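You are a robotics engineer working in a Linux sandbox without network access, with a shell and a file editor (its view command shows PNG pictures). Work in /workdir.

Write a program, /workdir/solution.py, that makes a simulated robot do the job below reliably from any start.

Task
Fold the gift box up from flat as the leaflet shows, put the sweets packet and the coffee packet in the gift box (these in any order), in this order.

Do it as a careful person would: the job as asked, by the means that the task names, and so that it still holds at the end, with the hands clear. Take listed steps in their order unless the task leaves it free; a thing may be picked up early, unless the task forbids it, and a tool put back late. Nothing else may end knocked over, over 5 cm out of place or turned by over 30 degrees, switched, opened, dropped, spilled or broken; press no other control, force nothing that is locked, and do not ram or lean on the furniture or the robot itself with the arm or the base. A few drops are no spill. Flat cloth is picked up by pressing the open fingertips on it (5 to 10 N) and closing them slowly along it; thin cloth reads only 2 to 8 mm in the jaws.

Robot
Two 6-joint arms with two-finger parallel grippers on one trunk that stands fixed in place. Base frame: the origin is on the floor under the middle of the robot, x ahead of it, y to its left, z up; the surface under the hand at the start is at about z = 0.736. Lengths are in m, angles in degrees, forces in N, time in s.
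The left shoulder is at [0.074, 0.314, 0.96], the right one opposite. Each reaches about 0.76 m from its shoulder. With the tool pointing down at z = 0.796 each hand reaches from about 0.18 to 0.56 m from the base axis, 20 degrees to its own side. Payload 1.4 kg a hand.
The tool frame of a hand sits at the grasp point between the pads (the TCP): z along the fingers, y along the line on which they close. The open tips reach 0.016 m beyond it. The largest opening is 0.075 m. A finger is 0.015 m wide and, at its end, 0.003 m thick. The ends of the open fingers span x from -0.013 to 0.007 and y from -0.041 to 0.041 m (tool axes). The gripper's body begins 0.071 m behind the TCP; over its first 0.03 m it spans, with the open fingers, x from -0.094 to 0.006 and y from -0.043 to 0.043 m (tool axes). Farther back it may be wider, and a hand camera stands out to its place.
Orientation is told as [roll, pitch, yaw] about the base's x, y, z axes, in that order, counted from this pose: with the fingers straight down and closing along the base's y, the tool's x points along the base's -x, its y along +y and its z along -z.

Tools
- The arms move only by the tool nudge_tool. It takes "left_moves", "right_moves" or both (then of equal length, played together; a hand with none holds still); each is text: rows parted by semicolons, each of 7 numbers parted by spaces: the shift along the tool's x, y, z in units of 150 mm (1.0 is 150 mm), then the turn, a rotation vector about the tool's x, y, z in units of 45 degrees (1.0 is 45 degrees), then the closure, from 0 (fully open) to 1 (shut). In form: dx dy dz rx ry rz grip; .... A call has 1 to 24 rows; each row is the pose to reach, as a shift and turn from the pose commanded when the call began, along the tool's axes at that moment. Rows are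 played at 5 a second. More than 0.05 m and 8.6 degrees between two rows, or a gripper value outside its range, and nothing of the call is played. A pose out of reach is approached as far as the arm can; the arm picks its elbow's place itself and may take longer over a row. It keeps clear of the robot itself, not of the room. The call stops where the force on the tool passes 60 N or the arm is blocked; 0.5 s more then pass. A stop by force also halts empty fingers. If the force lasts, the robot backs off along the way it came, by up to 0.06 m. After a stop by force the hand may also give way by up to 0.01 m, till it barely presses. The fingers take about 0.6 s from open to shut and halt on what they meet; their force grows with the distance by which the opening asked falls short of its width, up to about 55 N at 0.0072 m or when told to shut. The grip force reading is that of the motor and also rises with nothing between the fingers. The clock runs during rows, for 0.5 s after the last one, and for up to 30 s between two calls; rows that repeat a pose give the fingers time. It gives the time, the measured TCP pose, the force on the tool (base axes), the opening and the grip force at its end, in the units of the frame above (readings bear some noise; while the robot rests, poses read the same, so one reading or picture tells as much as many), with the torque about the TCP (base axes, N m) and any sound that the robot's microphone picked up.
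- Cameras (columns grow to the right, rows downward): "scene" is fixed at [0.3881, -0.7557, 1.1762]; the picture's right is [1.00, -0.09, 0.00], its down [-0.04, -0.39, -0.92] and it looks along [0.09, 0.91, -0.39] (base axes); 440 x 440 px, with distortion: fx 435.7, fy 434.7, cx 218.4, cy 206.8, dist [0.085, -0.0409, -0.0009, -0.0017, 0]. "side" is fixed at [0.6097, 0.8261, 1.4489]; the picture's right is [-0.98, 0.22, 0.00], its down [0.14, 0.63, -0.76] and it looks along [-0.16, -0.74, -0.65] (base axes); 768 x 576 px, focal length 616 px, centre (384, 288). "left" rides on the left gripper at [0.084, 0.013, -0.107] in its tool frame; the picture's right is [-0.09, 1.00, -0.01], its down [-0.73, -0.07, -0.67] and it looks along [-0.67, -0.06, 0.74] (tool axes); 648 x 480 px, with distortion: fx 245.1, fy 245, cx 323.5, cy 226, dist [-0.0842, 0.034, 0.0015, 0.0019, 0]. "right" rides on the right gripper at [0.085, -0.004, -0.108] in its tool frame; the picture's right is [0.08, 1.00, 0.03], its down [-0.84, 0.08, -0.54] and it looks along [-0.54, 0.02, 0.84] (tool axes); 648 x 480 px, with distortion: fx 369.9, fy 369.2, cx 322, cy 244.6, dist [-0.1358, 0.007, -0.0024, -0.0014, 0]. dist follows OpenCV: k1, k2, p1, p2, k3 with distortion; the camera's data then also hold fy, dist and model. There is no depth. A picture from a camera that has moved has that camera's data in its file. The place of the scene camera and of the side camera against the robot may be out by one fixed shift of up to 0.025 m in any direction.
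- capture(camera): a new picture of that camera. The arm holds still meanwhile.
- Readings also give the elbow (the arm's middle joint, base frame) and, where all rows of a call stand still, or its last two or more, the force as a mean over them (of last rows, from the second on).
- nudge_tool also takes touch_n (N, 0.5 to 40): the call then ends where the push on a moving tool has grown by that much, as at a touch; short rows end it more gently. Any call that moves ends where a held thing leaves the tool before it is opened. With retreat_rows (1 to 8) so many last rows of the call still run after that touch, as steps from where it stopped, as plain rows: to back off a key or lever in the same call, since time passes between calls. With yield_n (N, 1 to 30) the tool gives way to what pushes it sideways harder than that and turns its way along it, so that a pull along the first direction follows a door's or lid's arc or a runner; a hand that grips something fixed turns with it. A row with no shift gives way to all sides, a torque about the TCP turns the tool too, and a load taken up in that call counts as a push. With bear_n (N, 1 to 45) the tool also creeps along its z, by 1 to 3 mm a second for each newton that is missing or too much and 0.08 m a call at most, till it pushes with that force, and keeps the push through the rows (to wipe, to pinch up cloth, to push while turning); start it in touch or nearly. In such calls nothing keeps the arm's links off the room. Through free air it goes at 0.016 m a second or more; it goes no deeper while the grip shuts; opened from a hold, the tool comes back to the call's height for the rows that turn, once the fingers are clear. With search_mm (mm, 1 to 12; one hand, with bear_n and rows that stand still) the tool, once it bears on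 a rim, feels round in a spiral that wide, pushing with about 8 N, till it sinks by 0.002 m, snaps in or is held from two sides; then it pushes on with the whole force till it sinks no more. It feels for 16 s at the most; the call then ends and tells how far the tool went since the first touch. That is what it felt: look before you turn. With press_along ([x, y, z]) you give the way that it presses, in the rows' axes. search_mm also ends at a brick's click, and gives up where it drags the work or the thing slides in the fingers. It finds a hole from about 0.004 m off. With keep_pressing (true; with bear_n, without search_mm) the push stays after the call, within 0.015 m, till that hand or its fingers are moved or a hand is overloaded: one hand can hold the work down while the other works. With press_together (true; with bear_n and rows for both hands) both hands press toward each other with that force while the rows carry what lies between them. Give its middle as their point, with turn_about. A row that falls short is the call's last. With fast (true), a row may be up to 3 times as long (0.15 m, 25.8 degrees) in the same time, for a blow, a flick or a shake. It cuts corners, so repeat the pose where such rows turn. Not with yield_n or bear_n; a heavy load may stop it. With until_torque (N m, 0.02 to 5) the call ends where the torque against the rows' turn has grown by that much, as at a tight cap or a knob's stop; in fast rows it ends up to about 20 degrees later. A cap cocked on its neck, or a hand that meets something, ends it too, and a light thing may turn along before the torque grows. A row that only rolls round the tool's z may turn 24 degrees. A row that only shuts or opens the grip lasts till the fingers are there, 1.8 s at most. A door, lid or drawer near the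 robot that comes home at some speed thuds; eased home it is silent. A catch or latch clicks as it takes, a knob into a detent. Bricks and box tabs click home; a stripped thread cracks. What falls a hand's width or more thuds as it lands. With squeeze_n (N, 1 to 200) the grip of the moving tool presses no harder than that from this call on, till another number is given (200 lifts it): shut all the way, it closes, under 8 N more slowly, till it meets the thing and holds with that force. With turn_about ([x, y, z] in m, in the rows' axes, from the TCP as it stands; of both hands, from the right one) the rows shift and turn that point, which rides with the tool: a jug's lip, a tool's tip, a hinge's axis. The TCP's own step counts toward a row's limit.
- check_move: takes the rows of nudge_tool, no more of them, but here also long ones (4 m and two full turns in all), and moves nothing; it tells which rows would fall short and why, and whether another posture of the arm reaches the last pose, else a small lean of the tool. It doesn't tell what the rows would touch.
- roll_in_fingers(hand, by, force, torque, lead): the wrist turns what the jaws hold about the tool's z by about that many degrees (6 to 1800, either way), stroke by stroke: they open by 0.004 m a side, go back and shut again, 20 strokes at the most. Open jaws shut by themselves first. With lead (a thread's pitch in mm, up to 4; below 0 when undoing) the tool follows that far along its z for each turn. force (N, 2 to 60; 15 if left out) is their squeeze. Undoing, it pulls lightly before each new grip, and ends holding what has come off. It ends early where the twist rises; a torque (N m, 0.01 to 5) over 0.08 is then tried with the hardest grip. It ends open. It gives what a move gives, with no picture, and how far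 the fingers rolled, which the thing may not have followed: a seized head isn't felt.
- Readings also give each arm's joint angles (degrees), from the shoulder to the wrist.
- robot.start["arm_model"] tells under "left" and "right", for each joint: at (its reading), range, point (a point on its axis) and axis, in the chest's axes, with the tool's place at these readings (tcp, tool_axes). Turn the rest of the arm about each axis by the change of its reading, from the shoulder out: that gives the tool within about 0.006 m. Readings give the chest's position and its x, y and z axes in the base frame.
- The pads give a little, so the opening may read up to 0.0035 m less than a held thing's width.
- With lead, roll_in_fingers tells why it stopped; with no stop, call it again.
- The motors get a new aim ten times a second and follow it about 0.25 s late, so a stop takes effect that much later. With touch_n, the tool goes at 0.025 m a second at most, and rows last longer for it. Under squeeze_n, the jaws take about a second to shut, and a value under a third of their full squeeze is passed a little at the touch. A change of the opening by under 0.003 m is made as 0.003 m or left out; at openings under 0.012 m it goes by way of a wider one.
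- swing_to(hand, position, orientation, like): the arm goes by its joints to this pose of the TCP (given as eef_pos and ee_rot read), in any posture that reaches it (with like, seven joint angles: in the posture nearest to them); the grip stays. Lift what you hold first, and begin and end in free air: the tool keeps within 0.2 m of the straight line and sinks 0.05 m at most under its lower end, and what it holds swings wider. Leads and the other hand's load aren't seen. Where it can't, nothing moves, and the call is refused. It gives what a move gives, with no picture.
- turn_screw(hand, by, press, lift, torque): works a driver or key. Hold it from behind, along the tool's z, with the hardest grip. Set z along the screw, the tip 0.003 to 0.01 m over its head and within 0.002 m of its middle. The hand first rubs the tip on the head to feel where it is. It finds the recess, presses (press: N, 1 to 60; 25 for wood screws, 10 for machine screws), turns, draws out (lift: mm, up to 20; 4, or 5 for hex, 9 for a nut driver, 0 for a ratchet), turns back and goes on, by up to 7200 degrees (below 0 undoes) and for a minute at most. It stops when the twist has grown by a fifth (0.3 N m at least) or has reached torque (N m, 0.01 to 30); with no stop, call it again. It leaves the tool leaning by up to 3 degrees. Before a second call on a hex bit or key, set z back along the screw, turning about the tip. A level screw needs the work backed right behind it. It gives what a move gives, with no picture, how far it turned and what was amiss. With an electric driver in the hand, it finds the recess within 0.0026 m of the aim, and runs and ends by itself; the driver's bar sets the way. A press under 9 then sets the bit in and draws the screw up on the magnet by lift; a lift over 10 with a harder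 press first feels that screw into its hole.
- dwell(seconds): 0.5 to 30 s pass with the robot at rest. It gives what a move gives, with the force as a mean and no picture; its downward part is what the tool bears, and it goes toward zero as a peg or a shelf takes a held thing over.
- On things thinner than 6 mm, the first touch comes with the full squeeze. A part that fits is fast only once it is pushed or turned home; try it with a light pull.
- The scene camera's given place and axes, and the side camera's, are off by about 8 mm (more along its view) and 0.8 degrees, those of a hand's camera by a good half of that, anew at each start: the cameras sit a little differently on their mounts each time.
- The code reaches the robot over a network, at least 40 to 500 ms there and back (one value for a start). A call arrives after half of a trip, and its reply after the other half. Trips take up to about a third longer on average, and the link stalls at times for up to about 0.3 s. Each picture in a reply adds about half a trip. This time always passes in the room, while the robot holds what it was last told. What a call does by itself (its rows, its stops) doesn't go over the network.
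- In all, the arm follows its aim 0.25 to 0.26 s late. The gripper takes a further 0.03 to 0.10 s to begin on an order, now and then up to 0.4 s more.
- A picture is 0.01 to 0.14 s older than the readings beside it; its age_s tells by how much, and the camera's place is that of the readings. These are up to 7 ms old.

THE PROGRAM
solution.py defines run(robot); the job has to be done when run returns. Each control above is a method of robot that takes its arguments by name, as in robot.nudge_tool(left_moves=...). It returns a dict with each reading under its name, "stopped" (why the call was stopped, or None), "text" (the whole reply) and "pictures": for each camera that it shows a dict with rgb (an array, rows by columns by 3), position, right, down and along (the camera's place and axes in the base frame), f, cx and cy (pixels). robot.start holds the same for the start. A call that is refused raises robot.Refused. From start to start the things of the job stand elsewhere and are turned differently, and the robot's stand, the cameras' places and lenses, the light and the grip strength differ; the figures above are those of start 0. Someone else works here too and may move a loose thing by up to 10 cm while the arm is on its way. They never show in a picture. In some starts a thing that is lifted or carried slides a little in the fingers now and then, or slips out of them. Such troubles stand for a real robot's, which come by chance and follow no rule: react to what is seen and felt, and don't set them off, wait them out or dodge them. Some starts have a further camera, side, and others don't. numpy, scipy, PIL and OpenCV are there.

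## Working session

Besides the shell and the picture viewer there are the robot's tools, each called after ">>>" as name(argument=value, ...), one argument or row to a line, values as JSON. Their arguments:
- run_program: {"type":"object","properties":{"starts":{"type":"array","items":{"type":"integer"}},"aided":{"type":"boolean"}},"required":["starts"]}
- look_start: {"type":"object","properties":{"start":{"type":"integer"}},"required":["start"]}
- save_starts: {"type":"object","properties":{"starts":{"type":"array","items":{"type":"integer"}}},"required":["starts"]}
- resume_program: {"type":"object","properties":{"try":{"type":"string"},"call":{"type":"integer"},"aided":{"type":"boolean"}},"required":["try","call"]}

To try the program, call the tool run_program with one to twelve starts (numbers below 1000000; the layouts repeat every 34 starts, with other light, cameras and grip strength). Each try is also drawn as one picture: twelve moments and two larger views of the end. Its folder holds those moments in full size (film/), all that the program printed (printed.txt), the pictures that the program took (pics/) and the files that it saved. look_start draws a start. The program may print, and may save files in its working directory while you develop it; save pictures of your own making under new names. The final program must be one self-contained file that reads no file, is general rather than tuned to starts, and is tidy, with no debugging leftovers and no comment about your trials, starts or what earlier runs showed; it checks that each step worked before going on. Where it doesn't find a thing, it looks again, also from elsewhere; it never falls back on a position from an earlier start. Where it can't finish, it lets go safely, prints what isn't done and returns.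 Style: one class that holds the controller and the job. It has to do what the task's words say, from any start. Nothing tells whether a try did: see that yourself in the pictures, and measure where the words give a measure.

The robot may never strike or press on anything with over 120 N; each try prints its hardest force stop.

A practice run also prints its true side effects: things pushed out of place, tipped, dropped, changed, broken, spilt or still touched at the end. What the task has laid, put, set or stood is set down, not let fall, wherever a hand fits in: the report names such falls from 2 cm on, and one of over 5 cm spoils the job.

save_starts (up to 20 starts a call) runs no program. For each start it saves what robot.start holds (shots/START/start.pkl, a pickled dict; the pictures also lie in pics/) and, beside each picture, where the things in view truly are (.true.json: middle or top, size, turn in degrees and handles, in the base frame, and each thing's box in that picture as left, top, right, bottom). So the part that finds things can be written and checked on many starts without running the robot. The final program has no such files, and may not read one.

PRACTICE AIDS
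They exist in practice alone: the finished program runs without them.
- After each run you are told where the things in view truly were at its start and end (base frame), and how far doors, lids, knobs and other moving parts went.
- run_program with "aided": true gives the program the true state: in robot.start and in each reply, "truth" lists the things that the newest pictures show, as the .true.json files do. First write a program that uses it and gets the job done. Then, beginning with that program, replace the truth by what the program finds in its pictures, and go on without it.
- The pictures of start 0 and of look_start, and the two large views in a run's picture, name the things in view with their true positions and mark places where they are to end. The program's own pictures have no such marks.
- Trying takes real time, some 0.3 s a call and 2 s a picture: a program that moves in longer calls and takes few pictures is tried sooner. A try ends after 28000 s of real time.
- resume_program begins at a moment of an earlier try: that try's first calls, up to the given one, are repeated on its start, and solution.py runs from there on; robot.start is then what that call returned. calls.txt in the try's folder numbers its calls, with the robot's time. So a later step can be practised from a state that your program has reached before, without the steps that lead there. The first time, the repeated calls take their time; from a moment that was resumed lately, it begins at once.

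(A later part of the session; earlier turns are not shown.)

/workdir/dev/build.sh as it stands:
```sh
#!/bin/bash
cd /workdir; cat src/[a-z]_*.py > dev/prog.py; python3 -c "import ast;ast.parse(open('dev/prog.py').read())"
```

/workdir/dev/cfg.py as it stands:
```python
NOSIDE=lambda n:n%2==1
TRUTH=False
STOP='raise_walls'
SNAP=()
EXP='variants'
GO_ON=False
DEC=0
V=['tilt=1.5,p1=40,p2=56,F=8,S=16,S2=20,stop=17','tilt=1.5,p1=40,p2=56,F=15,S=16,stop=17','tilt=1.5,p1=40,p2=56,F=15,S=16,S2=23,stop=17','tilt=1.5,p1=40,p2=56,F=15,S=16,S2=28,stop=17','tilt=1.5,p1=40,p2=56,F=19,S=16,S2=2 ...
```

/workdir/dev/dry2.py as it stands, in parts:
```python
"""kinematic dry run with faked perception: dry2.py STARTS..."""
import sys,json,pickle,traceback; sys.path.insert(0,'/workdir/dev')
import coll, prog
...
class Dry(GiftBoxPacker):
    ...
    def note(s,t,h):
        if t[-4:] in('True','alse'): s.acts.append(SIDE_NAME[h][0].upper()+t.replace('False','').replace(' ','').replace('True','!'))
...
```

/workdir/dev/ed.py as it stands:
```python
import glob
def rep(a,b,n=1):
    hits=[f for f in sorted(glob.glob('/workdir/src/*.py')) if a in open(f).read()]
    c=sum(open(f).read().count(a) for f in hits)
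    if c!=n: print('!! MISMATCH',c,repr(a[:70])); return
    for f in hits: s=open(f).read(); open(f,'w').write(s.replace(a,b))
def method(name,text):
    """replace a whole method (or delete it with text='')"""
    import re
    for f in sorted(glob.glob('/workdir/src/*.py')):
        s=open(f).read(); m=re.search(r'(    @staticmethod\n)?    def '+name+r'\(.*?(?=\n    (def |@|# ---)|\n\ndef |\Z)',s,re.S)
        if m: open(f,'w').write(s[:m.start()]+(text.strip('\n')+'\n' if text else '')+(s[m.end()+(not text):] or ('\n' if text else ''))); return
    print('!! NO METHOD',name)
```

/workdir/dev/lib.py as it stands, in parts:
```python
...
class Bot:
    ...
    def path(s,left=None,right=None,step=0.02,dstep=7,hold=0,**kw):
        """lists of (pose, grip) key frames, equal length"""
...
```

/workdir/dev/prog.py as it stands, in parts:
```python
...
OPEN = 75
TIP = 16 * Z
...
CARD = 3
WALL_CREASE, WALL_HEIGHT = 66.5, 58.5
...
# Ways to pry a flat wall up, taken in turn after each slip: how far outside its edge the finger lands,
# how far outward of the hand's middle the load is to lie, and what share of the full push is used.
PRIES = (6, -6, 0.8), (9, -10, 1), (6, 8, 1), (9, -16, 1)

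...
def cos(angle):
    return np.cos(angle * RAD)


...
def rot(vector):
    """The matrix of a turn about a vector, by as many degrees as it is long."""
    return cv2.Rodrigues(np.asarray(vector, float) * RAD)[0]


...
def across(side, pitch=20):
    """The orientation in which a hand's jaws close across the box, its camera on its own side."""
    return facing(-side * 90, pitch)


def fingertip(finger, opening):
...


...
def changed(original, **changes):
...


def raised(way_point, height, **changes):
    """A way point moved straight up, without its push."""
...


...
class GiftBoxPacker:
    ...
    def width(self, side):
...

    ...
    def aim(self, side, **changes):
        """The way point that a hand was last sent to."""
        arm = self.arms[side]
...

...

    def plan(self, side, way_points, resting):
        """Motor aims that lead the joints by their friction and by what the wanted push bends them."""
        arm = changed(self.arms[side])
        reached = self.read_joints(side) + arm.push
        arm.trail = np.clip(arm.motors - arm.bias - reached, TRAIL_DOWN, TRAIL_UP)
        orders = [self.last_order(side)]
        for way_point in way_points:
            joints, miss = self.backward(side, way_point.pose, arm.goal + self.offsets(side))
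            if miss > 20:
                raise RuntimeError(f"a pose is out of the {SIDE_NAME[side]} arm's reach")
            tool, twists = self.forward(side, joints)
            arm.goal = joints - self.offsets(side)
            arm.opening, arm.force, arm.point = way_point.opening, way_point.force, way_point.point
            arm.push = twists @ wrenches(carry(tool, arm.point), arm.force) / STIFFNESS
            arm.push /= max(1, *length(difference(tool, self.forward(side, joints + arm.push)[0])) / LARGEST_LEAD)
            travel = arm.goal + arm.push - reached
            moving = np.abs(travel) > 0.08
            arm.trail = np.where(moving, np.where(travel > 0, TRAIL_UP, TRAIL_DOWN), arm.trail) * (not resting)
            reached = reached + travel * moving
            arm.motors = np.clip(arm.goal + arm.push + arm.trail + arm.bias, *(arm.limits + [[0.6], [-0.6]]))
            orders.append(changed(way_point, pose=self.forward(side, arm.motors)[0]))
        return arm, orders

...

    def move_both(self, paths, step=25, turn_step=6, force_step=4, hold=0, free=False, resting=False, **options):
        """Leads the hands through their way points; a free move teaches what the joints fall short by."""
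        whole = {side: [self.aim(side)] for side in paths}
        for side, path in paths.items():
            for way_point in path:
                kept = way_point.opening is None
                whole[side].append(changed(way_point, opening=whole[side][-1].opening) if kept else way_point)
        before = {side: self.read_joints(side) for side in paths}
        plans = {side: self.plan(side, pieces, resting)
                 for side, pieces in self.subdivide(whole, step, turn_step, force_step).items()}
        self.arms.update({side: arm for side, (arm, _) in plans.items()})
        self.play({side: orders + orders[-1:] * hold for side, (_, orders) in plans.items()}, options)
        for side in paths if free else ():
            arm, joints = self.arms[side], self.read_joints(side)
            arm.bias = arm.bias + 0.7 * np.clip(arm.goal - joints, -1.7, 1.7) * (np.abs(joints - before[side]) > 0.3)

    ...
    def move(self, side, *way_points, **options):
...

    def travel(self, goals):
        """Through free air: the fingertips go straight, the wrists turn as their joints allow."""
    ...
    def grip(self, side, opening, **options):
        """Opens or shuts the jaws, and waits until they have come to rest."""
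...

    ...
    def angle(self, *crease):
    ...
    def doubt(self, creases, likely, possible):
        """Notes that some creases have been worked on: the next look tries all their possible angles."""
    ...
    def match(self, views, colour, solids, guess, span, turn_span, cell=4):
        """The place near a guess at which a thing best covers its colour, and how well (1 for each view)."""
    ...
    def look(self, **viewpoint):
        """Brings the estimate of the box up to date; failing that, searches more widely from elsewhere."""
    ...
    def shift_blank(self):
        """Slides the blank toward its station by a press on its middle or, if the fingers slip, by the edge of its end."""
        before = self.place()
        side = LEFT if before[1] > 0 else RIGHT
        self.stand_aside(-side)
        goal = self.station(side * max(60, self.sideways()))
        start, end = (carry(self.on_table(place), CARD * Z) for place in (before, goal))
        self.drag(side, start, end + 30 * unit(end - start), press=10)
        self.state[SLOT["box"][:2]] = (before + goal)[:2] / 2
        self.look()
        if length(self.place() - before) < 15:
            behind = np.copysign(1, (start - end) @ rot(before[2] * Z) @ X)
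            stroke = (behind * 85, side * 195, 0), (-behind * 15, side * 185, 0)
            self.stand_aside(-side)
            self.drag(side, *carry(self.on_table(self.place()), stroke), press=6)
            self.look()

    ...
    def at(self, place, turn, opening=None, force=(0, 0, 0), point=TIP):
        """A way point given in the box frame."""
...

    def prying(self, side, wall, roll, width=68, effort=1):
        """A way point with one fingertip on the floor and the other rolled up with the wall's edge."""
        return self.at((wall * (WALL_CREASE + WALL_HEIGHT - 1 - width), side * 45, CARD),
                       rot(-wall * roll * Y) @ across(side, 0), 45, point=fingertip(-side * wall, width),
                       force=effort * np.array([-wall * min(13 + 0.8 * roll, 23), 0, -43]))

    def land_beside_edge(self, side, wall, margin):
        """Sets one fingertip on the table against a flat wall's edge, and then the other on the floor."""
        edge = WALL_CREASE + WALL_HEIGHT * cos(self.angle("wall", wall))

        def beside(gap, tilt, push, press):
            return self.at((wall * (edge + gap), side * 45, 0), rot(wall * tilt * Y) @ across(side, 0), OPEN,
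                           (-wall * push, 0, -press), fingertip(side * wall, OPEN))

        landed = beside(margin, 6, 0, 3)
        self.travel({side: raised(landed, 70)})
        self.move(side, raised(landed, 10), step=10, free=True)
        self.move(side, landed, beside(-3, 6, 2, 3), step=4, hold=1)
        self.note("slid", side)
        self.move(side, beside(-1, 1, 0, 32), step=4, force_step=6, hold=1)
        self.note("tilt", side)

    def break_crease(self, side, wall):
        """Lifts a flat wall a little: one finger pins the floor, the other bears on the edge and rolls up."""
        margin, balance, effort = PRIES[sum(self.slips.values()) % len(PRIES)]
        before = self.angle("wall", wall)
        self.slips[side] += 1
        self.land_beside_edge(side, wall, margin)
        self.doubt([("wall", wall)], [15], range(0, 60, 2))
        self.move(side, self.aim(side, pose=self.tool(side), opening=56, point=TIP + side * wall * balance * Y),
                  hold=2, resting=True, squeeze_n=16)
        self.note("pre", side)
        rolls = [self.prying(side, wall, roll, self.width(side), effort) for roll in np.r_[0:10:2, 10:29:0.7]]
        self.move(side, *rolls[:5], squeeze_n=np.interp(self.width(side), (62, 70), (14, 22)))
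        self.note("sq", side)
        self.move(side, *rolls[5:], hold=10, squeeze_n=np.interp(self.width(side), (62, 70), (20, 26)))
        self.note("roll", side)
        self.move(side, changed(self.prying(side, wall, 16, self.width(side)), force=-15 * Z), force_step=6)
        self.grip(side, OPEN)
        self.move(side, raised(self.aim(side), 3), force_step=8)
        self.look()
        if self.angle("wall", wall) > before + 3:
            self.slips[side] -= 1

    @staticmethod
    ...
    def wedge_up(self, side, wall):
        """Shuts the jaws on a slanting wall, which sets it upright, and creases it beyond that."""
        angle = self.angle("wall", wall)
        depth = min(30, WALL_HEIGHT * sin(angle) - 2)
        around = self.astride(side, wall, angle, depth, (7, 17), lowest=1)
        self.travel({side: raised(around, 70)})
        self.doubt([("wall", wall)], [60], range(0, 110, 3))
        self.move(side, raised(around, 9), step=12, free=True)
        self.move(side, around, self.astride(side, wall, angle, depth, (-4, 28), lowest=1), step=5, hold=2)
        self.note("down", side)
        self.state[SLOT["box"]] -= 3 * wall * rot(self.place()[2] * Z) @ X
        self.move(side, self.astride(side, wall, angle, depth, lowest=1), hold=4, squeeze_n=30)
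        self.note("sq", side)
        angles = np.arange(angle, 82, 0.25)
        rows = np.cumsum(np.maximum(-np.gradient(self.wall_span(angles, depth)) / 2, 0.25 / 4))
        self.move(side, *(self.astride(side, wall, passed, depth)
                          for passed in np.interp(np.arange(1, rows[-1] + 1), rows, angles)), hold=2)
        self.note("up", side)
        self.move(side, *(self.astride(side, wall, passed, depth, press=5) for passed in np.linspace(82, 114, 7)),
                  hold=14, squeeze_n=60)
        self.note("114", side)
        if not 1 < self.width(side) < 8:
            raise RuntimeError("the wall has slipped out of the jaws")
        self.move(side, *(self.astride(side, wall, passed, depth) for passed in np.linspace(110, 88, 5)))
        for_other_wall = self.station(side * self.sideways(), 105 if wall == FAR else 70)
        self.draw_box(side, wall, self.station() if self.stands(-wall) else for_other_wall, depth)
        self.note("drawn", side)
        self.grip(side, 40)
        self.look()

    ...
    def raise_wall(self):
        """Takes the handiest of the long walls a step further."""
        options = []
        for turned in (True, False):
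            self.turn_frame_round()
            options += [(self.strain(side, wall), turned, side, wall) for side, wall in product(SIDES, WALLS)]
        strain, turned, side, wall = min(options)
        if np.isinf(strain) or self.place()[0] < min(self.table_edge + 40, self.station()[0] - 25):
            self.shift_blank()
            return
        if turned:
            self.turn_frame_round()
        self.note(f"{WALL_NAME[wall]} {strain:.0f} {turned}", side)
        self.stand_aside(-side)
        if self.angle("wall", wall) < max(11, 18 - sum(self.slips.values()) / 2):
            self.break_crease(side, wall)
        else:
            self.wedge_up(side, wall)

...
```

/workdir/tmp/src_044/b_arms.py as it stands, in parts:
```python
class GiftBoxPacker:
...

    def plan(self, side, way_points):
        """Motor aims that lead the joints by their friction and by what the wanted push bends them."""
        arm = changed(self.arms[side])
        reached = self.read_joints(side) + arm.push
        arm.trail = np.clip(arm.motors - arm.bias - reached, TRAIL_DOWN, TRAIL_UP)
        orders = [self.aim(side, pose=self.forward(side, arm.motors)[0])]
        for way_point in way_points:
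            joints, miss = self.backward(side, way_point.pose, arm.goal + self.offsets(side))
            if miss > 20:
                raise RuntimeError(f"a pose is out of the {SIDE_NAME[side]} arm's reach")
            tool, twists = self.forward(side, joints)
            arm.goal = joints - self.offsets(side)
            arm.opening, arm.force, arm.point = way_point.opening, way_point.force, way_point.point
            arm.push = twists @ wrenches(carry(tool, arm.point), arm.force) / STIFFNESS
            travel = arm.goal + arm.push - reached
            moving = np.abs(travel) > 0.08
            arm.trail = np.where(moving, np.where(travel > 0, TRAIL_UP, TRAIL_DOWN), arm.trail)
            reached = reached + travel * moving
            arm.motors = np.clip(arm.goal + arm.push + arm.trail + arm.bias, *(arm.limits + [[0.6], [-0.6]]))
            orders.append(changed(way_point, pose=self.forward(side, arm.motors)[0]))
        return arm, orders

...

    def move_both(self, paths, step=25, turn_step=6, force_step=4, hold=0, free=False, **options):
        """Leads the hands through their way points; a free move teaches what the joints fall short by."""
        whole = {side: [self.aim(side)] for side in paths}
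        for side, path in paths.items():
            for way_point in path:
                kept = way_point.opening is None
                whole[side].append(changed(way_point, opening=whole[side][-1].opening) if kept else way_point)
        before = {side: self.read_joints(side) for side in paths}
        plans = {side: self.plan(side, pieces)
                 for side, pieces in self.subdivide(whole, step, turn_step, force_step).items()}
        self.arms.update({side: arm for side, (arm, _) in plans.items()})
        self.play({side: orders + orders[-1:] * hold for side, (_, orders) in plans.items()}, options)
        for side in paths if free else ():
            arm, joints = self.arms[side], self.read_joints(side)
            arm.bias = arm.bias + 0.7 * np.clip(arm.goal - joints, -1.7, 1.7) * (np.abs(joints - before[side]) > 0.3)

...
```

```bash
cd /workdir && cat > tmp/e.py <<'EOF'
import sys; sys.path.insert(0,'/workdir/dev')
from ed import *
rep("def plan(self, side, way_points, resting):","def plan(self, side, way_points):")
rep(" * (not resting)","")
rep("hold=0, free=False, resting=False, **options):","hold=0, free=False, **options):")
rep("self.plan(side, pieces, resting)","self.plan(side, pieces)")
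rep('''# how far outward of the hand's middle the load is to lie, and what share of the full push is used.
PRIES = (6, -6, 0.8), (9, -10, 1), (6, 8, 1), (9, -16, 1)''','''# how far the hand tilts toward that finger, and what share of the full forces is used.
PRIES = (6, 1.8, 0.8), (9, 1.5, 1), (6, 2.4, 1), (9, 0.9, 1), (7, 3, 0.9)''')
method('prying','''
    def prying(self, side, wall, roll, width=68, effort=1):
        """A way point with one fingertip on the floor and the other rolled up with the wall's edge."""
        return self.at((wall * (WALL_CREASE + WALL_HEIGHT - 1 - width), side * 45, CARD),
                       rot(-wall * roll * Y) @ across(side, 0), 45, effort * np.array([-wall * 14, 0, -56]),
                       fingertip(-side * wall, width))
''')
method('land_beside_edge','''
    def land_beside_edge(self, side, wall, margin, tilt):
        """Sets one fingertip on the table against a flat wall's edge, and then the other on the floor."""
        edge = WALL_CREASE + WALL_HEIGHT * cos(self.angle("wall", wall))

        def beside(gap, lean, push, press):
            return self.at((wall * (edge + gap), side * 45, 0), rot(wall * lean * Y) @ across(side, 0), OPEN,
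                           (-wall * push, 0, -press), fingertip(side * wall, OPEN))

        landed = beside(margin, 6, 0, 3)
        self.travel({side: raised(landed, 70)})
        self.move(side, raised(landed, 10), step=10, free=True)
        self.move(side, landed, beside(-3, 6, 2, 3), step=4, hold=1)
        self.note("slid", side)
        self.move(side, changed(beside(0, tilt, 0, 38), point=TIP), step=4, force_step=6, hold=1)
        self.note("tilt", side)
''')
method('break_crease','''
    def break_crease(self, side, wall):
        """Lifts a flat wall a little: one finger pins the floor, the other bears on the edge and rolls up."""
        margin, tilt, effort = PRIES[sum(self.slips.values()) % len(PRIES)]
        before = self.angle("wall", wall)
        self.slips[side] += 1
        self.land_beside_edge(side, wall, margin, tilt)
        self.doubt([("wall", wall)], [15], range(0, 60, 2))
        self.move(side, self.aim(side, opening=45), hold=3, squeeze_n=16 * effort)
        self.note("pre", side)
        rolls = [self.prying(side, wall, roll, self.width(side), effort) for roll in np.r_[0:10:2, 10:29:0.8]]
        self.move(side, *rolls[:3], force_step=6)
        self.note("sq", side)
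        self.move(side, *rolls[3:], hold=10, squeeze_n=25 * effort)
        self.note("roll", side)
        self.move(side, changed(self.prying(side, wall, 16, self.width(side)), force=-15 * Z), force_step=6)
        self.grip(side, OPEN)
        self.move(side, raised(self.aim(side), 3), force_step=8)
        self.look()
        if self.angle("wall", wall) > before + 3:
            self.slips[side] -= 1
''')
EOF
python3 tmp/e.py; dev/build.sh; cp tmp/c7 dev/cfg.py; cat dev/cfg.py
```

```text
NOSIDE=lambda n:n%2==1
TRUTH=False
STOP='raise_walls'
SNAP=()
EXP=None
GO_ON=False
DEC=0
```

>>> run_program(
  starts=[22,12,13,14],
  aided=true,
)

```text
start 22: the program ran to its end; ended at 461 s after 252 calls; force stops 0; side effects: giftbox back is still touched; picture: runs/089_start22/film.png
truly, at the start (base frame, m): gift box middle [0.367, -0.139, 0.747], turned -86.0 degrees; sweets packet middle [0.348, 0.305, 0.76], turned -14.0 degrees; gift box inside top [0.371, -0.139, 0.748], turned -86.0 degrees; coffee packet middle [0.245, -0.373, 0.762], turned -18.0 degrees; gift box right front ear middle [0.282, -0.28, 0.747], turned to 0.0 degrees (shut 90.0, open 0.0); gift box left front ear middle [0.263, -0.011, 0.747], turned to 0.0 degrees (shut 90.0, open 0.0); gift box right outer wall middle [0.376, -0.276, 0.747], turned to 0.0 degrees (shut 90.0, open 0.0); gift box left wall top middle [0.355, 0.031, 0.747], turned to 0.0 degrees (shut 90.0, open 0.0); gift box left inner wall middle [0.353, 0.062, 0.747], turned to 0.0 degrees (shut 90.0, open 0.0); gift box right wall top middle [0.378, -0.308, 0.747], turned to 0.0 degrees (shut 90.0, open 0.0); gift box left outer wall middle [0.357, -0.002, 0.747], turned to 0.0 degrees (shut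 90.0, open 0.0); gift box front wall middle [0.271, -0.145, 0.747], turned to 0.0 degrees (shut 90.0, open 0.0); gift box right inner wall middle [0.38, -0.34, 0.747], turned to 0.0 degrees (shut 90.0, open 0.0); gift box right back ear middle [0.47, -0.267, 0.747], turned to 0.0 degrees (shut 90.0, open 0.0); gift box left back ear middle [0.452, 0.002, 0.747], turned to 0.0 degrees (shut 90.0, open 0.0); gift box back wall middle [0.462, -0.132, 0.747], turned to 0.0 degrees (shut 90.0, open 0.0)
truly, at the end (base frame, m): gift box middle [0.397, 0.002, 0.747], turned -90.0 degrees; sweets packet middle [0.382, 0.37, 0.76], turned 1.0 degrees; gift box inside top [0.401, 0.002, 0.748], turned -90.0 degrees; coffee packet middle [0.245, -0.373, 0.762], turned -18.0 degrees; gift box back wall middle [0.464, 0.002, 0.776], turned to 89.9 degrees (shut 90.0, open 0.0); gift box right back ear middle [0.464, -0.133, 0.775], turned to 0.1 degrees (shut 90.0, open 0.0); gift box right outer wall middle [0.397, -0.136, 0.747], turned to 0.0 degrees (shut 90.0, open 0.0); gift box right wall top middle [0.397, -0.168, 0.747], turned to -0.0 degrees (shut 90.0, open 0.0); gift box front wall middle [0.328, 0.002, 0.776], turned to 84.9 degrees (shut 90.0, open 0.0); gift box right front ear middle [0.325, -0.133, 0.774], turned to -6.9 degrees (shut 90.0, open 0.0); gift box right inner wall middle [0.397, -0.2, 0.747], turned to -0.0 degrees (shut 90.0, open 0.0); gift box left back ear middle [0.464, 0.136, 0.775], turned to 0.0 degrees (shut 90.0, open 0.0); gift box left inner wall middle [0.398, 0.203, 0.747], turned to -0.0 degrees (shut 90.0, open 0.0); gift box left front ear middle [0.325, 0.136, 0.774], turned to -6.9 degrees (shut 90.0, open 0.0); gift box left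 wall top middle [0.398, 0.171, 0.747], turned to 0.0 degrees (shut 90.0, open 0.0); gift box left outer wall middle [0.398, 0.139, 0.747], turned to 0.0 degrees (shut 90.0, open 0.0)
truly, parts that move: gift box right front ear turns from 90 (shut) to 0 (open) degrees: 0 at the start, -20.6 to 0.1 on the way, -6.9 at the end; gift box left front ear turns from 90 (shut) to 0 (open) degrees: 0 at the start, -20.6 to 0 on the way, -6.9 at the end; gift box right outer wall turns from 90 (shut) to 0 (open) degrees: 0 at the start, 0 to 2.5 on the way, 0 at the end; gift box left wall top turns from 90 (shut) to 0 (open) degrees: 0 at the start, 0 to 0 on the way, 0 at the end; gift box left inner wall turns from 90 (shut) to 0 (open) degrees: 0 at the start, 0 to 0 on the way, -0 at the end; gift box right wall top turns from 90 (shut) to 0 (open) degrees: 0 at the start, 0 to 0 on the way, -0 at the end; gift box left outer wall turns from 90 (shut) to 0 (open) degrees: 0 at the start, 0 to 1 on the way, 0 at the end; gift box front wall turns from 90 (shut) to 0 (open) degrees: 0 at the start, 0 to 145.7 on the way, 84.9 at the end

start 12: the program ran to its end; ended at 283 s after 178 calls; force stops 0; side effects: giftbox back is still touched; picture: runs/089_start12/film.png
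truly, at the start (base frame, m): gift box middle [0.429, -0.135, 0.736], turned -115.0 degrees; sweets packet middle [0.39, 0.258, 0.748], turned -81.0 degrees; gift box inside top [0.432, -0.137, 0.737], turned -115.0 degrees; coffee packet middle [0.4, -0.447, 0.753], turned -7.0 degrees; gift box left front ear middle [0.401, 0.027, 0.736], turned to 0.0 degrees (shut 90.0, open 0.0); gift box front wall middle [0.342, -0.094, 0.736], turned to 0.0 degrees (shut 90.0, open 0.0); gift box left outer wall middle [0.488, -0.011, 0.736], turned to 0.0 degrees (shut 90.0, open 0.0); gift box left wall top middle [0.502, 0.018, 0.736], turned to 0.0 degrees (shut 90.0, open 0.0); gift box right inner wall middle [0.342, -0.317, 0.736], turned to 0.0 degrees (shut 90.0, open 0.0); gift box left inner wall middle [0.515, 0.047, 0.736], turned to 0.0 degrees (shut 90.0, open 0.0); gift box right wall top middle [0.356, -0.288, 0.736], turned to 0.0 degrees (shut 90.0, open 0.0); gift box right front ear middle [0.286, -0.216, 0.736], turned to 0.0 degrees (shut 90.0, open 0.0); gift box right outer wall middle [0.37, -0.259, 0.736], turned to 0.0 degrees (shut 90.0, open 0.0); gift box left back ear middle [0.572, -0.054, 0.736], turned to 0.0 degrees (shut 90.0, open 0.0); gift box right back ear middle [0.456, -0.297, 0.736], turned to 0.0 degrees (shut 90.0, open 0.0); gift box back wall middle [0.515, -0.176, 0.736], turned to 0.0 degrees (shut 90.0, open 0.0)
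truly, at the end (base frame, m): gift box middle [0.409, -0.003, 0.736], turned -90.0 degrees; sweets packet middle [0.462, 0.368, 0.748], turned 0.0 degrees; gift box inside top [0.413, -0.003, 0.737], turned -90.0 degrees; coffee packet middle [0.4, -0.447, 0.753], turned -7.0 degrees; gift box back wall middle [0.475, -0.002, 0.765], turned to 90.1 degrees (shut 90.0, open 0.0); gift box right back ear middle [0.476, -0.137, 0.764], turned to 0.0 degrees (shut 90.0, open 0.0); gift box right outer wall middle [0.409, -0.14, 0.736], turned to 0.0 degrees (shut 90.0, open 0.0); gift box right wall top middle [0.409, -0.172, 0.736], turned to 0.0 degrees (shut 90.0, open 0.0); gift box front wall middle [0.34, -0.003, 0.765], turned to 85.1 degrees (shut 90.0, open 0.0); gift box right front ear middle [0.336, -0.137, 0.763], turned to -9.3 degrees (shut 90.0, open 0.0); gift box right inner wall middle [0.41, -0.204, 0.736], turned to -0.0 degrees (shut 90.0, open 0.0); gift box left back ear middle [0.474, 0.132, 0.764], turned to -0.0 degrees (shut 90.0, open 0.0); gift box left inner wall middle [0.408, 0.199, 0.736], turned to -0.0 degrees (shut 90.0, open 0.0); gift box left wall top middle [0.408, 0.167, 0.736], turned to 0.0 degrees (shut 90.0, open 0.0); gift box left front ear middle [0.334, 0.131, 0.763], turned to -9.3 degrees (shut 90.0, open 0.0); gift box left outer wall middle [0.408, 0.135, 0.736], turned to -0.0 degrees (shut 90.0, open 0.0)
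truly, parts that move: gift box left front ear turns from 90 (shut) to 0 (open) degrees: 0 at the start, -23.7 to 0.5 on the way, -9.3 at the end; gift box front wall turns from 90 (shut) to 0 (open) degrees: 0 at the start, 0 to 146.7 on the way, 85.1 at the end; gift box left outer wall turns from 90 (shut) to 0 (open) degrees: 0 at the start, 0 to 1.3 on the way, -0 at the end; gift box left wall top turns from 90 (shut) to 0 (open) degrees: 0 at the start, 0 to 0 on the way, 0 at the end; gift box right inner wall turns from 90 (shut) to 0 (open) degrees: 0 at the start, 0 to 0 on the way, -0 at the end; gift box left inner wall turns from 90 (shut) to 0 (open) degrees: 0 at the start, 0 to 0 on the way, -0 at the end; gift box right wall top turns from 90 (shut) to 0 (open) degrees: 0 at the start, 0 to 0 on the way, 0 at the end; gift box right front ear turns from 90 (shut) to 0 (open) degrees: 0 at the start, -23.7 to 0.1 on the way, -9.3 at the end

start 13: the program ran to its end; ended at 470 s after 229 calls; force stops 0; side effects: giftbox back is still touched; picture: runs/089_start13/film.png
truly, at the start (base frame, m): gift box middle [0.413, 0.05, 0.75], turned -40.0 degrees; sweets packet middle [0.377, 0.351, 0.765], turned -178.0 degrees; gift box inside top [0.416, 0.053, 0.752], turned -40.0 degrees; coffee packet middle [0.428, -0.286, 0.767], turned 20.0 degrees; gift box left outer wall middle [0.309, 0.139, 0.75], turned to 0.0 degrees (shut 90.0, open 0.0); gift box left wall top middle [0.284, 0.16, 0.75], turned to 0.0 degrees (shut 90.0, open 0.0); gift box left inner wall middle [0.26, 0.181, 0.75], turned to 0.0 degrees (shut 90.0, open 0.0); gift box left back ear middle [0.372, 0.209, 0.75], turned to 0.0 degrees (shut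 90.0, open 0.0); gift box left front ear middle [0.25, 0.066, 0.75], turned to 0.0 degrees (shut 90.0, open 0.0); gift box back wall middle [0.475, 0.123, 0.75], turned to 0.0 degrees (shut 90.0, open 0.0); gift box front wall middle [0.351, -0.023, 0.75], turned to 0.0 degrees (shut 90.0, open 0.0); gift box right outer wall middle [0.518, -0.039, 0.75], turned to 0.0 degrees (shut 90.0, open 0.0); gift box right back ear middle [0.577, 0.035, 0.75], turned to 0.0 degrees (shut 90.0, open 0.0); gift box right front ear middle [0.455, -0.109, 0.75], turned to 0.0 degrees (shut 90.0, open 0.0); gift box right wall top middle [0.543, -0.06, 0.75], turned to 0.0 degrees (shut 90.0, open 0.0); gift box right inner wall middle [0.567, -0.08, 0.75], turned to 0.0 degrees (shut 90.0, open 0.0)
truly, at the end (base frame, m): gift box middle [0.38, -0.003, 0.75], turned -93.0 degrees; sweets packet middle [0.388, 0.356, 0.765], turned 178.0 degrees; gift box inside top [0.384, -0.003, 0.752], turned -93.0 degrees; coffee packet middle [0.37, -0.373, 0.767], turned -2.0 degrees; gift box back wall middle [0.448, -0.006, 0.779], turned to 87.2 degrees (shut 90.0, open 0.0); gift box right back ear middle [0.441, -0.14, 0.778], turned to 0.8 degrees (shut 90.0, open 0.0); gift box right outer wall middle [0.374, -0.14, 0.75], turned to 0.0 degrees (shut 90.0, open 0.0); gift box right wall top middle [0.372, -0.172, 0.75], turned to 0.0 degrees (shut 90.0, open 0.0); gift box front wall middle [0.313, 0.0, 0.779], turned to 87.4 degrees (shut 90.0, open 0.0); gift box right inner wall middle [0.371, -0.204, 0.75], turned to 0.0 degrees (shut 90.0, open 0.0); gift box right front ear middle [0.3, -0.133, 0.778], turned to -11.7 degrees (shut 90.0, open 0.0); gift box left inner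 wall middle [0.39, 0.199, 0.75], turned to -0.0 degrees (shut 90.0, open 0.0); gift box left back ear middle [0.454, 0.129, 0.778], turned to 0.0 degrees (shut 90.0, open 0.0); gift box left front ear middle [0.313, 0.135, 0.778], turned to -11.7 degrees (shut 90.0, open 0.0); gift box left wall top middle [0.388, 0.167, 0.75], turned to -0.0 degrees (shut 90.0, open 0.0); gift box left outer wall middle [0.387, 0.135, 0.75], turned to 0.0 degrees (shut 90.0, open 0.0)
truly, parts that move: gift box left outer wall turns from 90 (shut) to 0 (open) degrees: 0 at the start, 0 to 1.9 on the way, 0 at the end; gift box left wall top turns from 90 (shut) to 0 (open) degrees: 0 at the start, 0 to 0 on the way, -0 at the end; gift box left inner wall turns from 90 (shut) to 0 (open) degrees: 0 at the start, 0 to 0 on the way, -0 at the end; gift box left back ear turns from 90 (shut) to 0 (open) degrees: 0 at the start, 0 to 0.1 on the way, 0 at the end; gift box left front ear turns from 90 (shut) to 0 (open) degrees: 0 at the start, -28.7 to 0 on the way, -11.7 at the end; gift box back wall turns from 90 (shut) to 0 (open) degrees: 0 at the start, 0 to 112.6 on the way, 87.2 at the end; gift box front wall turns from 90 (shut) to 0 (open) degrees: 0 at the start, 0 to 148.9 on the way, 87.4 at the end; gift box right outer wall turns from 90 (shut) to 0 (open) degrees: 0 at the start, 0 to 1 on the way, 0 at the end

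start 14: the program ran to its end; ended at 714 s after 349 calls; force stops 0; side effects: giftbox back is still touched; picture: runs/089_start14/film.png
truly, at the start (base frame, m): gift box middle [0.437, 0.045, 0.75], turned -106.0 degrees; sweets packet middle [0.256, 0.36, 0.763], turned -143.0 degrees; gift box inside top [0.441, 0.044, 0.752], turned -106.0 degrees; coffee packet middle [0.495, -0.343, 0.766], turned -29.0 degrees; gift box left front ear middle [0.383, 0.201, 0.75], turned to 0.0 degrees (shut 90.0, open 0.0); gift box right front ear middle [0.31, -0.059, 0.75], turned to 0.0 degrees (shut 90.0, open 0.0); gift box right inner wall middle [0.383, -0.149, 0.75], turned to 0.0 degrees (shut 90.0, open 0.0); gift box right wall top middle [0.391, -0.118, 0.75], turned to 0.0 degrees (shut 90.0, open 0.0); gift box right outer wall middle [0.4, -0.087, 0.75], turned to 0.0 degrees (shut 90.0, open 0.0); gift box front wall middle [0.345, 0.071, 0.75], turned to 0.0 degrees (shut 90.0, open 0.0); gift box left outer wall middle [0.474, 0.178, 0.75], turned to 0.0 degrees (shut 90.0, open 0.0); gift box left wall top middle [0.483, 0.209, 0.75], turned to 0.0 degrees (shut 90.0, open 0.0); gift box left inner wall middle [0.492, 0.24, 0.75], turned to 0.0 degrees (shut 90.0, open 0.0); gift box right back ear middle [0.492, -0.11, 0.75], turned to 0.0 degrees (shut 90.0, open 0.0); gift box left back ear middle [0.564, 0.15, 0.75], turned to 0.0 degrees (shut 90.0, open 0.0); gift box back wall middle [0.529, 0.02, 0.75], turned to 0.0 degrees (shut 90.0, open 0.0)
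truly, at the end (base frame, m): gift box middle [0.4, -0.002, 0.75], turned -91.0 degrees; sweets packet middle [0.455, 0.366, 0.763], turned 179.0 degrees; gift box inside top [0.404, -0.002, 0.752], turned -91.0 degrees; coffee packet middle [0.45, -0.366, 0.766], turned 1.0 degrees; gift box back wall middle [0.467, -0.003, 0.779], turned to 87.9 degrees (shut 90.0, open 0.0); gift box right back ear middle [0.465, -0.137, 0.778], turned to -0.1 degrees (shut 90.0, open 0.0); gift box right outer wall middle [0.398, -0.139, 0.75], turned to 0.0 degrees (shut 90.0, open 0.0); gift box right wall top middle [0.397, -0.172, 0.75], turned to 0.0 degrees (shut 90.0, open 0.0); gift box front wall middle [0.331, -0.001, 0.779], turned to 86.0 degrees (shut 90.0, open 0.0); gift box right front ear middle [0.326, -0.136, 0.778], turned to -6.2 degrees (shut 90.0, open 0.0); gift box right inner wall middle [0.397, -0.204, 0.75], turned to -0.0 degrees (shut 90.0, open 0.0); gift box left back ear middle [0.469, 0.132, 0.778], turned to -0.1 degrees (shut 90.0, open 0.0); gift box left inner wall middle [0.402, 0.2, 0.75], turned to 0.0 degrees (shut 90.0, open 0.0); gift box left front ear middle [0.33, 0.133, 0.778], turned to -6.2 degrees (shut 90.0, open 0.0); gift box left wall top middle [0.402, 0.168, 0.75], turned to 0.1 degrees (shut 90.0, open 0.0); gift box left outer wall middle [0.401, 0.136, 0.75], turned to 0.0 degrees (shut 90.0, open 0.0)
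truly, parts that move: gift box left front ear turns from 90 (shut) to 0 (open) degrees: 0 at the start, -19.2 to 0.2 on the way, -6.2 at the end; gift box right front ear turns from 90 (shut) to 0 (open) degrees: 0 at the start, -19.2 to 0.1 on the way, -6.2 at the end; gift box right inner wall turns from 90 (shut) to 0 (open) degrees: 0 at the start, -0.1 to 0 on the way, -0 at the end; gift box right wall top turns from 90 (shut) to 0 (open) degrees: 0 at the start, 0 to 0 on the way, 0 at the end; gift box right outer wall turns from 90 (shut) to 0 (open) degrees: 0 at the start, 0 to 1.8 on the way, 0 at the end; gift box front wall turns from 90 (shut) to 0 (open) degrees: 0 at the start, 0 to 145.8 on the way, 86 at the end; gift box left outer wall turns from 90 (shut) to 0 (open) degrees: 0 at the start, 0 to 2.4 on the way, 0 at the end; gift box left wall top turns from 90 (shut) to 0 (open) degrees: 0 at the start, -0.1 to 0.1 on the way, 0.1 at the end
```

```bash
cd /workdir && python3 dev/pry.py '089*' | sed 's/) \([rl]\)/)\n\1/g'; grep -h "PRINT\|GAVE\|DONE\|^time" runs/089*/log.txt
```

```text
089_12 rF(m0 c-36 c-25 w71 g13 w70 g12 F43 F28 w54 g20 m-1 a34>9)
rF(m0 c-35 c-32 w70 g8 w69 g12 F42 F30 w53 g18 m0 a46>20) wedge(23 w29 g21 F7>61)
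rN(m0 c-46 c-40 w66 g14 w65 g13 F39 F35 w63 g16 m0 a37>13)
rN(m0 c-48 c-34 w65 g14 w65 g10 F39 F35 w53 g20 m0 a48>20) wedge(23 w26 g8 F6>59)
089_13 lN(m-4 c-3 c-18 w74 g14 w74 g12 F39 F41 w68 g16 m-14 a31>12)
lN(m0 c-14 c-19 w74 g15 w73 g10 F38 F40 w65 g16 m-12 a47>21) wedge(19 w25 g1 F5>19) wedge(17 w29 g0 F4>19) wedge(17 w29 g0 F9>19) wedge(18 w31 g6 F3>60)
lF(m0 c-36 c-26 w68 g16 w67 g15 F35 F29 w65 g17 m0 a36>12)
lF(m0 c-37 c-31 w66 g16 w65 g13 F36 F28 w55 g13 m0 a46>23) wedge(23 w32 g19 F7>61)
089_14 drag lF(m0 c-41 c-40 w70 g16 w64 g16 F37 F38 w63 g16 m-35 a28>8)
lF(m0 c-41 c-41 w70 g8 w66 g15 F38 F39 w62 g17 m-33 a39>14)
lF(m0 c-42 c-42 w68 g15 w65 g14 F38 F38 w61 g16 m-30 a46>18) drag lN(m0 c-42 c-38 w68 g14 w62 g16 F32 F33 w59 g16 m-39 a23>5)
rN(m0 c-20 c-29 w71 g16 w67 g13 F37 F38 w61 g18 m-57 a24>7) drag wedge(21 w30 g15 F5>27) drag wedge(18 w30 g9 F7>63)
lN(m0 c-45 c-36 w63 g16 w60 g17 F43 F42 w57 g22 m-35 a32>13)
lN(m0 c-45 c-39 w65 g15 w62 g16 F44 F43 w55 g23 m-27 a37>15)
lN(m0 c-39 c-29 w68 g15 w66 g9 F45 F41 w54 g22 m-33 a41>15)
lN(m0 c-45 c-41 w65 g14 w63 g12 F46 F43 w54 g22 m-24 a42>17) wedge(16 w26 g9 F4>58)
089_22 rF(m0 c-11 c-39 w69 g15 w69 g13 F42 F26 w46 g0 m-1 a4>5)
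rF(m0 c7 c-33 w70 g14 w69 g12 F42 F27 w54 g16 m0 a38>12)
rF(m0 c-4 c-33 w69 g12 w69 g9 F40 F27 w52 g17 m0 a47>25) wedge(23 w26 g14 F8>63)
lN(m0 c3 c-19 w62 g9 w59 g8 F40 F39 w43 g0 m-1 a0>0)
lN(m0 c6 c-19 w64 g7 w60 g10 F50 F44 w43 g0 m-3 a1>0)
rN(m0 c27 c-25 w64 g10 w61 g16 F48 F42 w43 g0 m-3 a5>7)
rN(m0 c6 c-22 w69 g10 w68 g15 F47 F43 w54 g25 m0 a41>14)
rN(m0 c13 c-29 w65 g10 w65 g12 F47 F42 w52 g25 m-3 a50>20) wedge(24 w40 g0 F5>60)
DONE
time 283 real 378 cpu 16
PRINT Setback with raising the long walls: the wall has slipped out of the jaws
PRINT Setback with raising the long walls: the wall has slipped out of the jaws
PRINT Setback with raising the long walls: the wall has slipped out of the jaws
DONE
time 469 real 539 cpu 20
PRINT Setback with raising the long walls: the wall has slipped out of the jaws
DONE
time 712 real 854 cpu 29
DONE
time 459 real 603 cpu 22
```

```bash
cd /workdir && grep -n "\[down\]" -B3 -A7 runs/089_start13/log.txt | cut -c1-150 | sed -n 1,48p; grep -n "\[down\]" -B3 -A6 runs/089_start14/log.txt | cut -c1-150 | head -12
```

```text
39-look17 173s q0.88 [448,85,48] W[21,0] err[7,12,2] z-3
40-== 22 raising the long walls
41-  23[near -122 False] 173s m[0,0,0] W[21,0] |l [60,78,-5] lag[-1,-1,5] F[1,-1,-3] w75 g0
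42:  24[down] 186s m[3,-1,0] tilt19 W[19,0] |l [-92,57,11] lag[4,8,-4] F[0,-5,1] w64 g1
43-  25[sq] 188s m[16,6,-1] tilt19 W[18,0] |l [-98,57,10] lag[-3,1,-3] F[-2,4,3] w25 g1
44-  26[up] 193s m[22,11,-3] W[18,0] |l [-71,62,37] lag[1,-2,4] F[-1,-1,-5] w0 g46
45-  27[114] 199s m[22,11,-3] W[18,0] |l [-45,72,23] lag[5,-12,14] F[-7,2,1] w0 g46
46-PRINT Setback with raising the long walls: the wall has slipped out of the jaws
47-look18 208s q0.89 [470,97,45] W[19,0] err[5,11,2] z-3
48-find20 sweets [389,358,0] [0.45, 0.05] err[1,2,2]
49-find22 coffee [380,-356,-9] [-0.11, 0.44] err[10,17,-7]
50-== 28 raising the long walls
51-  29[near -121 False] 208s m[0,0,0] W[18,0] |l [57,88,0] lag[2,-1,0] F[-9,-2,-3] w75 g0
52:  30[down] 222s m[8,0,0] tilt17 W[17,0] |l [-87,55,12] lag[-2,5,-4] F[-4,3,3] w64 g0
53-  31[sq] 224s m[11,1,-1] tilt17 W[17,0] |l [-99,57,9] lag[-3,1,-3] F[2,1,3] w29 g0
54-  32[up] 229s m[17,6,-2] W[18,0] |l [-74,60,41] lag[1,1,2] F[-1,-1,-5] w0 g25
55-  33[114] 234s m[17,6,-2] W[18,0] |l [-47,69,28] lag[5,-9,12] F[-7,1,2] w0 g25
56-PRINT Setback with raising the long walls: the wall has slipped out of the jaws
57-look23 244s q0.88 [488,106,43] W[19,0] err[4,12,2] z-3
58-find25 sweets [390,358,3] [0.47, 0.05] err[2,2,5]
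59-find27 coffee [381,-356,-9] [-0.13, 0.44] err[11,17,-7]
60-== 34 raising the long walls
61-  35[near -116 False] 244s m[0,0,0] W[18,0] |l [59,89,3] lag[0,-1,-3] F[-9,-2,-2] w75 g0
62:  36[down] 258s m[1,-2,0] tilt18 W[17,0] |l [-92,59,10] lag[5,6,-2] F[-7,3,3] w64 g1
63-  37[sq] 259s m[10,1,-1] tilt18 W[17,0] |l [-102,57,9] lag[0,3,-2] F[0,-1,9] w29 g0
64-  38[up] 265s m[21,7,-2] W[18,0] |l [-75,59,39] lag[1,2,4] F[-1,-1,-5] w0 g30
65-  39[114] 270s m[21,7,-2] W[18,0] |l [-47,69,27] lag[4,-8,13] F[-8,1,1] w0 g32
66-PRINT Setback with raising the long walls: the wall has slipped out of the jaws
67-look28 280s q0.86 [511,116,41] W[19,0] err[4,13,2] z-3
68-find30 sweets [389,352,3] [0.48, 0.05] err[1,-4,5]
69-find32 coffee [381,-356,-9] [-0.13, 0.44] err[11,17,-7]
70-== 40 raising the long walls
71-  41[near -108 False] 280s m[0,0,0] W[18,0] |l [37,105,2] lag[0,-1,-2] F[-10,-2,-3] w75 g0
72:  42[down] 293s m[2,1,0] W[18,0] |l [-89,62,8] lag[5,2,0] F[-8,3,4] w64 g0
73-  43[sq] 295s m[11,5,0] W[26,0] |l [-96,55,14] lag[-6,1,-8] F[2,-1,2] w31 g6
74-  44[up] 301s m[12,-1,0] tilt2 W[78,2] |l [-69,50,48] lag[-9,6,-5] F[-6,2,0] w2 g31
75-  45[114] 306s m[17,3,-1] W[111,1] R[0,1] |l [-41,53,39] lag[-11,-1,0] F[-7,0,5] w2 g60
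76-  46[drawn] 313s m[15,3,1] tilt1 W[86,1] R[0,1|1,0,0] |l [-58,53,47] lag[-10,7,-4] F[-6,1,1] w2 g60
77-look33 319s q0.94 [407,49,-1] W[60,0] err[4,10,1] z-3
78-== 47 raising the long walls
79-  48[far 106 False] 319s m[0,0,0] W[62,1] R[0,1|1,0,0] |l [-16,114,-2] lag[-1,-3,2] F[-7,-1,-2] w75 g0
--
93-look35 393s q0.93 [398,46,1] W[60,23] err[4,9,1] z-3
94-== 61 raising the long walls
95-  62[far -102 False] 393s m[0,0,0] W[61,23] R[0,1|1,0,0] |l [3,116,0] lag[-2,-4,-1] F[7,0,1] w75 g0
96:  63[down] 404s m[0,0,0] W[61,23] R[0,1|1,0,0] |l [90,59,7] lag[-8,1,1] F[11,-2,0] w65 g0
97-  64[sq] 406s m[1,1,-1] W[61,27] R[0,1] |l [99,58,11] lag[-1,2,-5] F[0,0,7] w32 g19
98-  65[up] 412s m[1,2,0] W[61,80] R[0,1] |l [73,58,41] lag[-1,2,-2] F[11,-2,3] w2 g26
71-look22 364s q0.93 [388,66,-24] W[8,18] err[-8,2,0] z-3
72-== 49 raising the long walls
73-  50[far -56 False] 364s m[0,0,0] W[8,21] |l [-17,96,-6] lag[2,-4,6] F[-5,0,-2] w75 g0
74:  51[down] 376s m[0,0,0] W[8,21] |l [90,58,9] lag[-4,4,-1] F[13,-5,2] w64 g0
75-  52[sq] 378s m[-10,4,2] tilt14 W[8,18] L[0,0|2,0,0] |l [99,62,8] lag[0,-2,-2] F[-2,0,5] w30 g15
76-  53[up] 384s m[-46,26,-1] W[8,34] |l [62,59,36] lag[10,-3,7] F[14,-4,0] w5 g28
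77-   !! stopped in row 9 (left hand): the held thing left the tool; the commanded pose is now the measured one
78-  54[114] 391s m[-141,49,13] W[8,18] |l [23,59,12] lag[24,-10,28] F[8,-3,-3] w0 g44
79-PRINT Setback with raising the long walls: the wall has slipped out of the jaws
80-look23 401s q0.73 [252,114,-9] W[6,27] err[0,0,2] z-3 TRUE W[8,18]
--
85-look28 429s q0.96 [391,52,-9] W[8,18] err[-7,2,0] z-3
```

```bash
cd /workdir && cat > dev/wedges.py <<'EOF'
import sys,re,glob
for f in sorted(sum((glob.glob(f'/workdir/runs/{a}/log.txt') for a in sys.argv[1:]),[])):
    o=f'{f[14:17]}_{f[23:-8]}'; s=1; wait=False
    for l in open(f):
        m=re.match(r'  \d+\[(\w+)([^]]*)\].* m\[(-?\d+).*\|(.) \[(-?\d+).* lag\[-?\d+,-?\d+,(-?\d+)\] F(\S+) w(\d+)',l); W=re.search(r'W\[(-?\d+),(-?\d+)',l); T=re.search(r' tilt(\d+)',l)
        if l.startswith('look') and wait: o+=f">{W[1+(s>0)]})"; wait=False
        if not m or not W: continue
        t=m[1]
        if t=='down': s=1 if int(m[5])>0 else -1; o+=f" {m[4]}{'NF'[s>0]}({W[1+(s>0)]}"+(f't{T[1]}' if T else '')+f' z{m[6]}'; wait=True
        elif wait and t=='sq': o+=f" {W[1+(s>0)]}"+(f't{T[1]}' if T else '')+f'w{m[8]}'
    if len(o)>9: print(o)
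EOF
python3 dev/wedges.py '056*' '057*' '06[3-6]*' '089*'
```

```text
056_57 rN(17 z-3 23w29>60) rF(13 z1 16w29>60)
056_60 lN(14 z1 21w29>61) lF(16 z0 23w31>62)
056_62 lF(15 z1 18w31>62) rN(16 z0 25w28>60)
056_63 rF(17 z1 24w28>61) rN(20 z-1 29w23>59)
056_64 rN(16 z-1 19w30>61) rF(10 z-1 15w23>47)
057_36 rF(11 z-1 16w28>61) lN(11 z-1 22w19>60)
057_41 rN(16 z-2 15w33>11) rN(13 z-1 15w21>11) lN(13 z-2 19w24>59) lF(17 z2 24w24>60)
057_55 lN(13 z-1 21w24>60) lF(13 z0 18w30>61)
057_60 lN(12 z1 18w29>61) lF(15 z-1 21w29>62)
057_62 lF(19 z1 21w31>61) lN(14 z0 21w28>61)
057_63 rF(13 z1 20w23>61) rN(22 z-2 39w16>60)
063_1 lF(16 z0 19w33>61) lN(17 z1 21w33>61)
063_10 lF(16 z0 20w28>61) lN(18 z-2 26w24>61)
063_11 rF(16 z1 19w30>62) rN(16 z1 24w28>59)
063_12 rF(16 z0 22w29>61) rN(18 z2 30w25>59)
063_13 lN(18 z-4 23w30>60) lF(14 z2 18w28>60)
065_14 lF(15 z-1 16w29>64) lN(12 z1 22w23>59)
065_15 rF(19 z0 20w35>60) rN(17 z-1 24w27>59)
065_16 rN(16 z-1 24w22>59) rF(18 z-1 23w28>62)
065_18 rF(20 z1 28w30>62) rN(17 z0 21w29>59)
065_35 lF(16 z0 21w29>61) lN(18 z1 26w29>60)
065_43 lN(17 z-2 20w34>63) lF(16 z1 17w31>60)
066_20 rN(13 z0 18w22>59) rF(13 z0 19w24>60)
066_27 lN(16 z0 19w32>60) lF(17 z1 20w32>60)
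066_32 rN(18 z0 19w36>60) rF(16 z0 21w30>62)
066_33 lF(19 z1 23w33>61) lN(18 z-1 24w27>58)
066_53 rN(16 z0 20w33>60) rF(16 z-1 17w32>61)
089_12 rF(23 z0 29w29>61) rN(23 z2 35w26>59)
089_13 lN(19t19 z-4 18t19w25>19) lN(17t17 z-4 17t17w29>19) lN(17t18 z-2 17t18w29>19) lN(18 z0 26w31>60) lF(23 z1 27w32>61)
089_14 lF(21 z-1 18t14w30>27) lF(18 z-1 27w30>63) lN(16 z1 26w26>58)
089_22 rF(23 z1 33w26>63) rN(24 z1 24w40>60)
```

```bash
cd /workdir && grep -h "\[up\]" runs/05[67]*/log.txt runs/06[3-6]*/log.txt runs/07*/log.txt runs/089*/log.txt | sed -E 's/.*W\[([-0-9]+),([-0-9]+)\].*\|. \[(-?)[0-9]+.* w([0-9]+).*/\1 \2 x\3 \4/' | awk '{a=($3=="x-")?$1:$2; print "w"$4, (a>60?"ok":"low")}' | sort | uniq -c
```

```text
      8 w0 low
      1 w1 low
      3 w10 low
      1 w11 low
      1 w12 low
     18 w2 ok
     24 w3 ok
      2 w4 ok
      2 w5 low
      4 w5 ok
      2 w6 low
      2 w6 ok
      2 w7 low
      7 w8 low
      1 w9 low
```

```bash
cd /workdir && cat > tmp/e.py <<'EOF'
import sys; sys.path.insert(0,'/workdir/dev')
from ed import *
rep('''# how far the hand tilts toward that finger, and what share of the full forces is used.
PRIES = (6, 1.8, 0.8), (9, 1.5, 1), (6, 2.4, 1), (9, 0.9, 1), (7, 3, 0.9)''','''# how far the hand tilts toward that finger, and the effort, from 0 for ordinary card to 1 for stiff, slippery card.
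PRIES = (6, 2.2, 0), (9, 1.7, 0.3), (6, 1.5, 1), (9, 0.8, 1), (6, 2.8, 0.6), (8, 1.2, 0.9)''')
method('prying','''
    def prying(self, side, wall, roll, width=68, effort=0):
        """A way point with one fingertip on the floor and the other rolled up with the wall's edge."""
        return self.at((wall * (WALL_CREASE + WALL_HEIGHT - width), side * 45, CARD),
                       rot(-wall * roll * Y) @ across(side, 0), 45, (-wall * 14 * effort, 0, -36 - 20 * effort),
                       fingertip(-side * wall, width))
''')
rep("beside(0, tilt, 0, 38)","beside(0, tilt, 0, 35)")
rep("squeeze_n=16 * effort)","squeeze_n=16)")
rep('''        rolls = [self.prying(side, wall, roll, self.width(side), effort) for roll in np.r_[0:10:2, 10:29:0.8]]
''','''        rolls = [self.prying(side, wall, roll, self.width(side), effort)
                 for roll in np.r_[0:10:2, np.linspace(10, 30, int(8 + 18 * effort))]]
''')
rep("hold=10, squeeze_n=25 * effort)","hold=15, squeeze_n=19 + 6 * effort)")
rep("< max(11, 18 - sum(self.slips.values()) / 2):","< np.interp(sum(self.slips.values()), (1, 2, 16), (11, 18, 11)):")
rep("depth, (7, 17), lowest=1)","depth, (12, 15), lowest=1)")
rep("depth, (-4, 28), lowest=1), step=5","depth, (-4, 28), lowest=1), step=5")
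rep('''            raise RuntimeError("the wall has slipped out of the jaws")''','''            self.slips[side] += 1
            raise RuntimeError("the wall has slipped out of the jaws")''')
rep('''"""Slides the blank toward its station by a press on its middle or, if the fingers slip, by the edge of its end."""''','''"""Slides the blank toward its station by a press on its middle or, if the fingers slip, by an edge."""''')
EOF
python3 tmp/e.py; dev/build.sh
```

```text
(no output)
```

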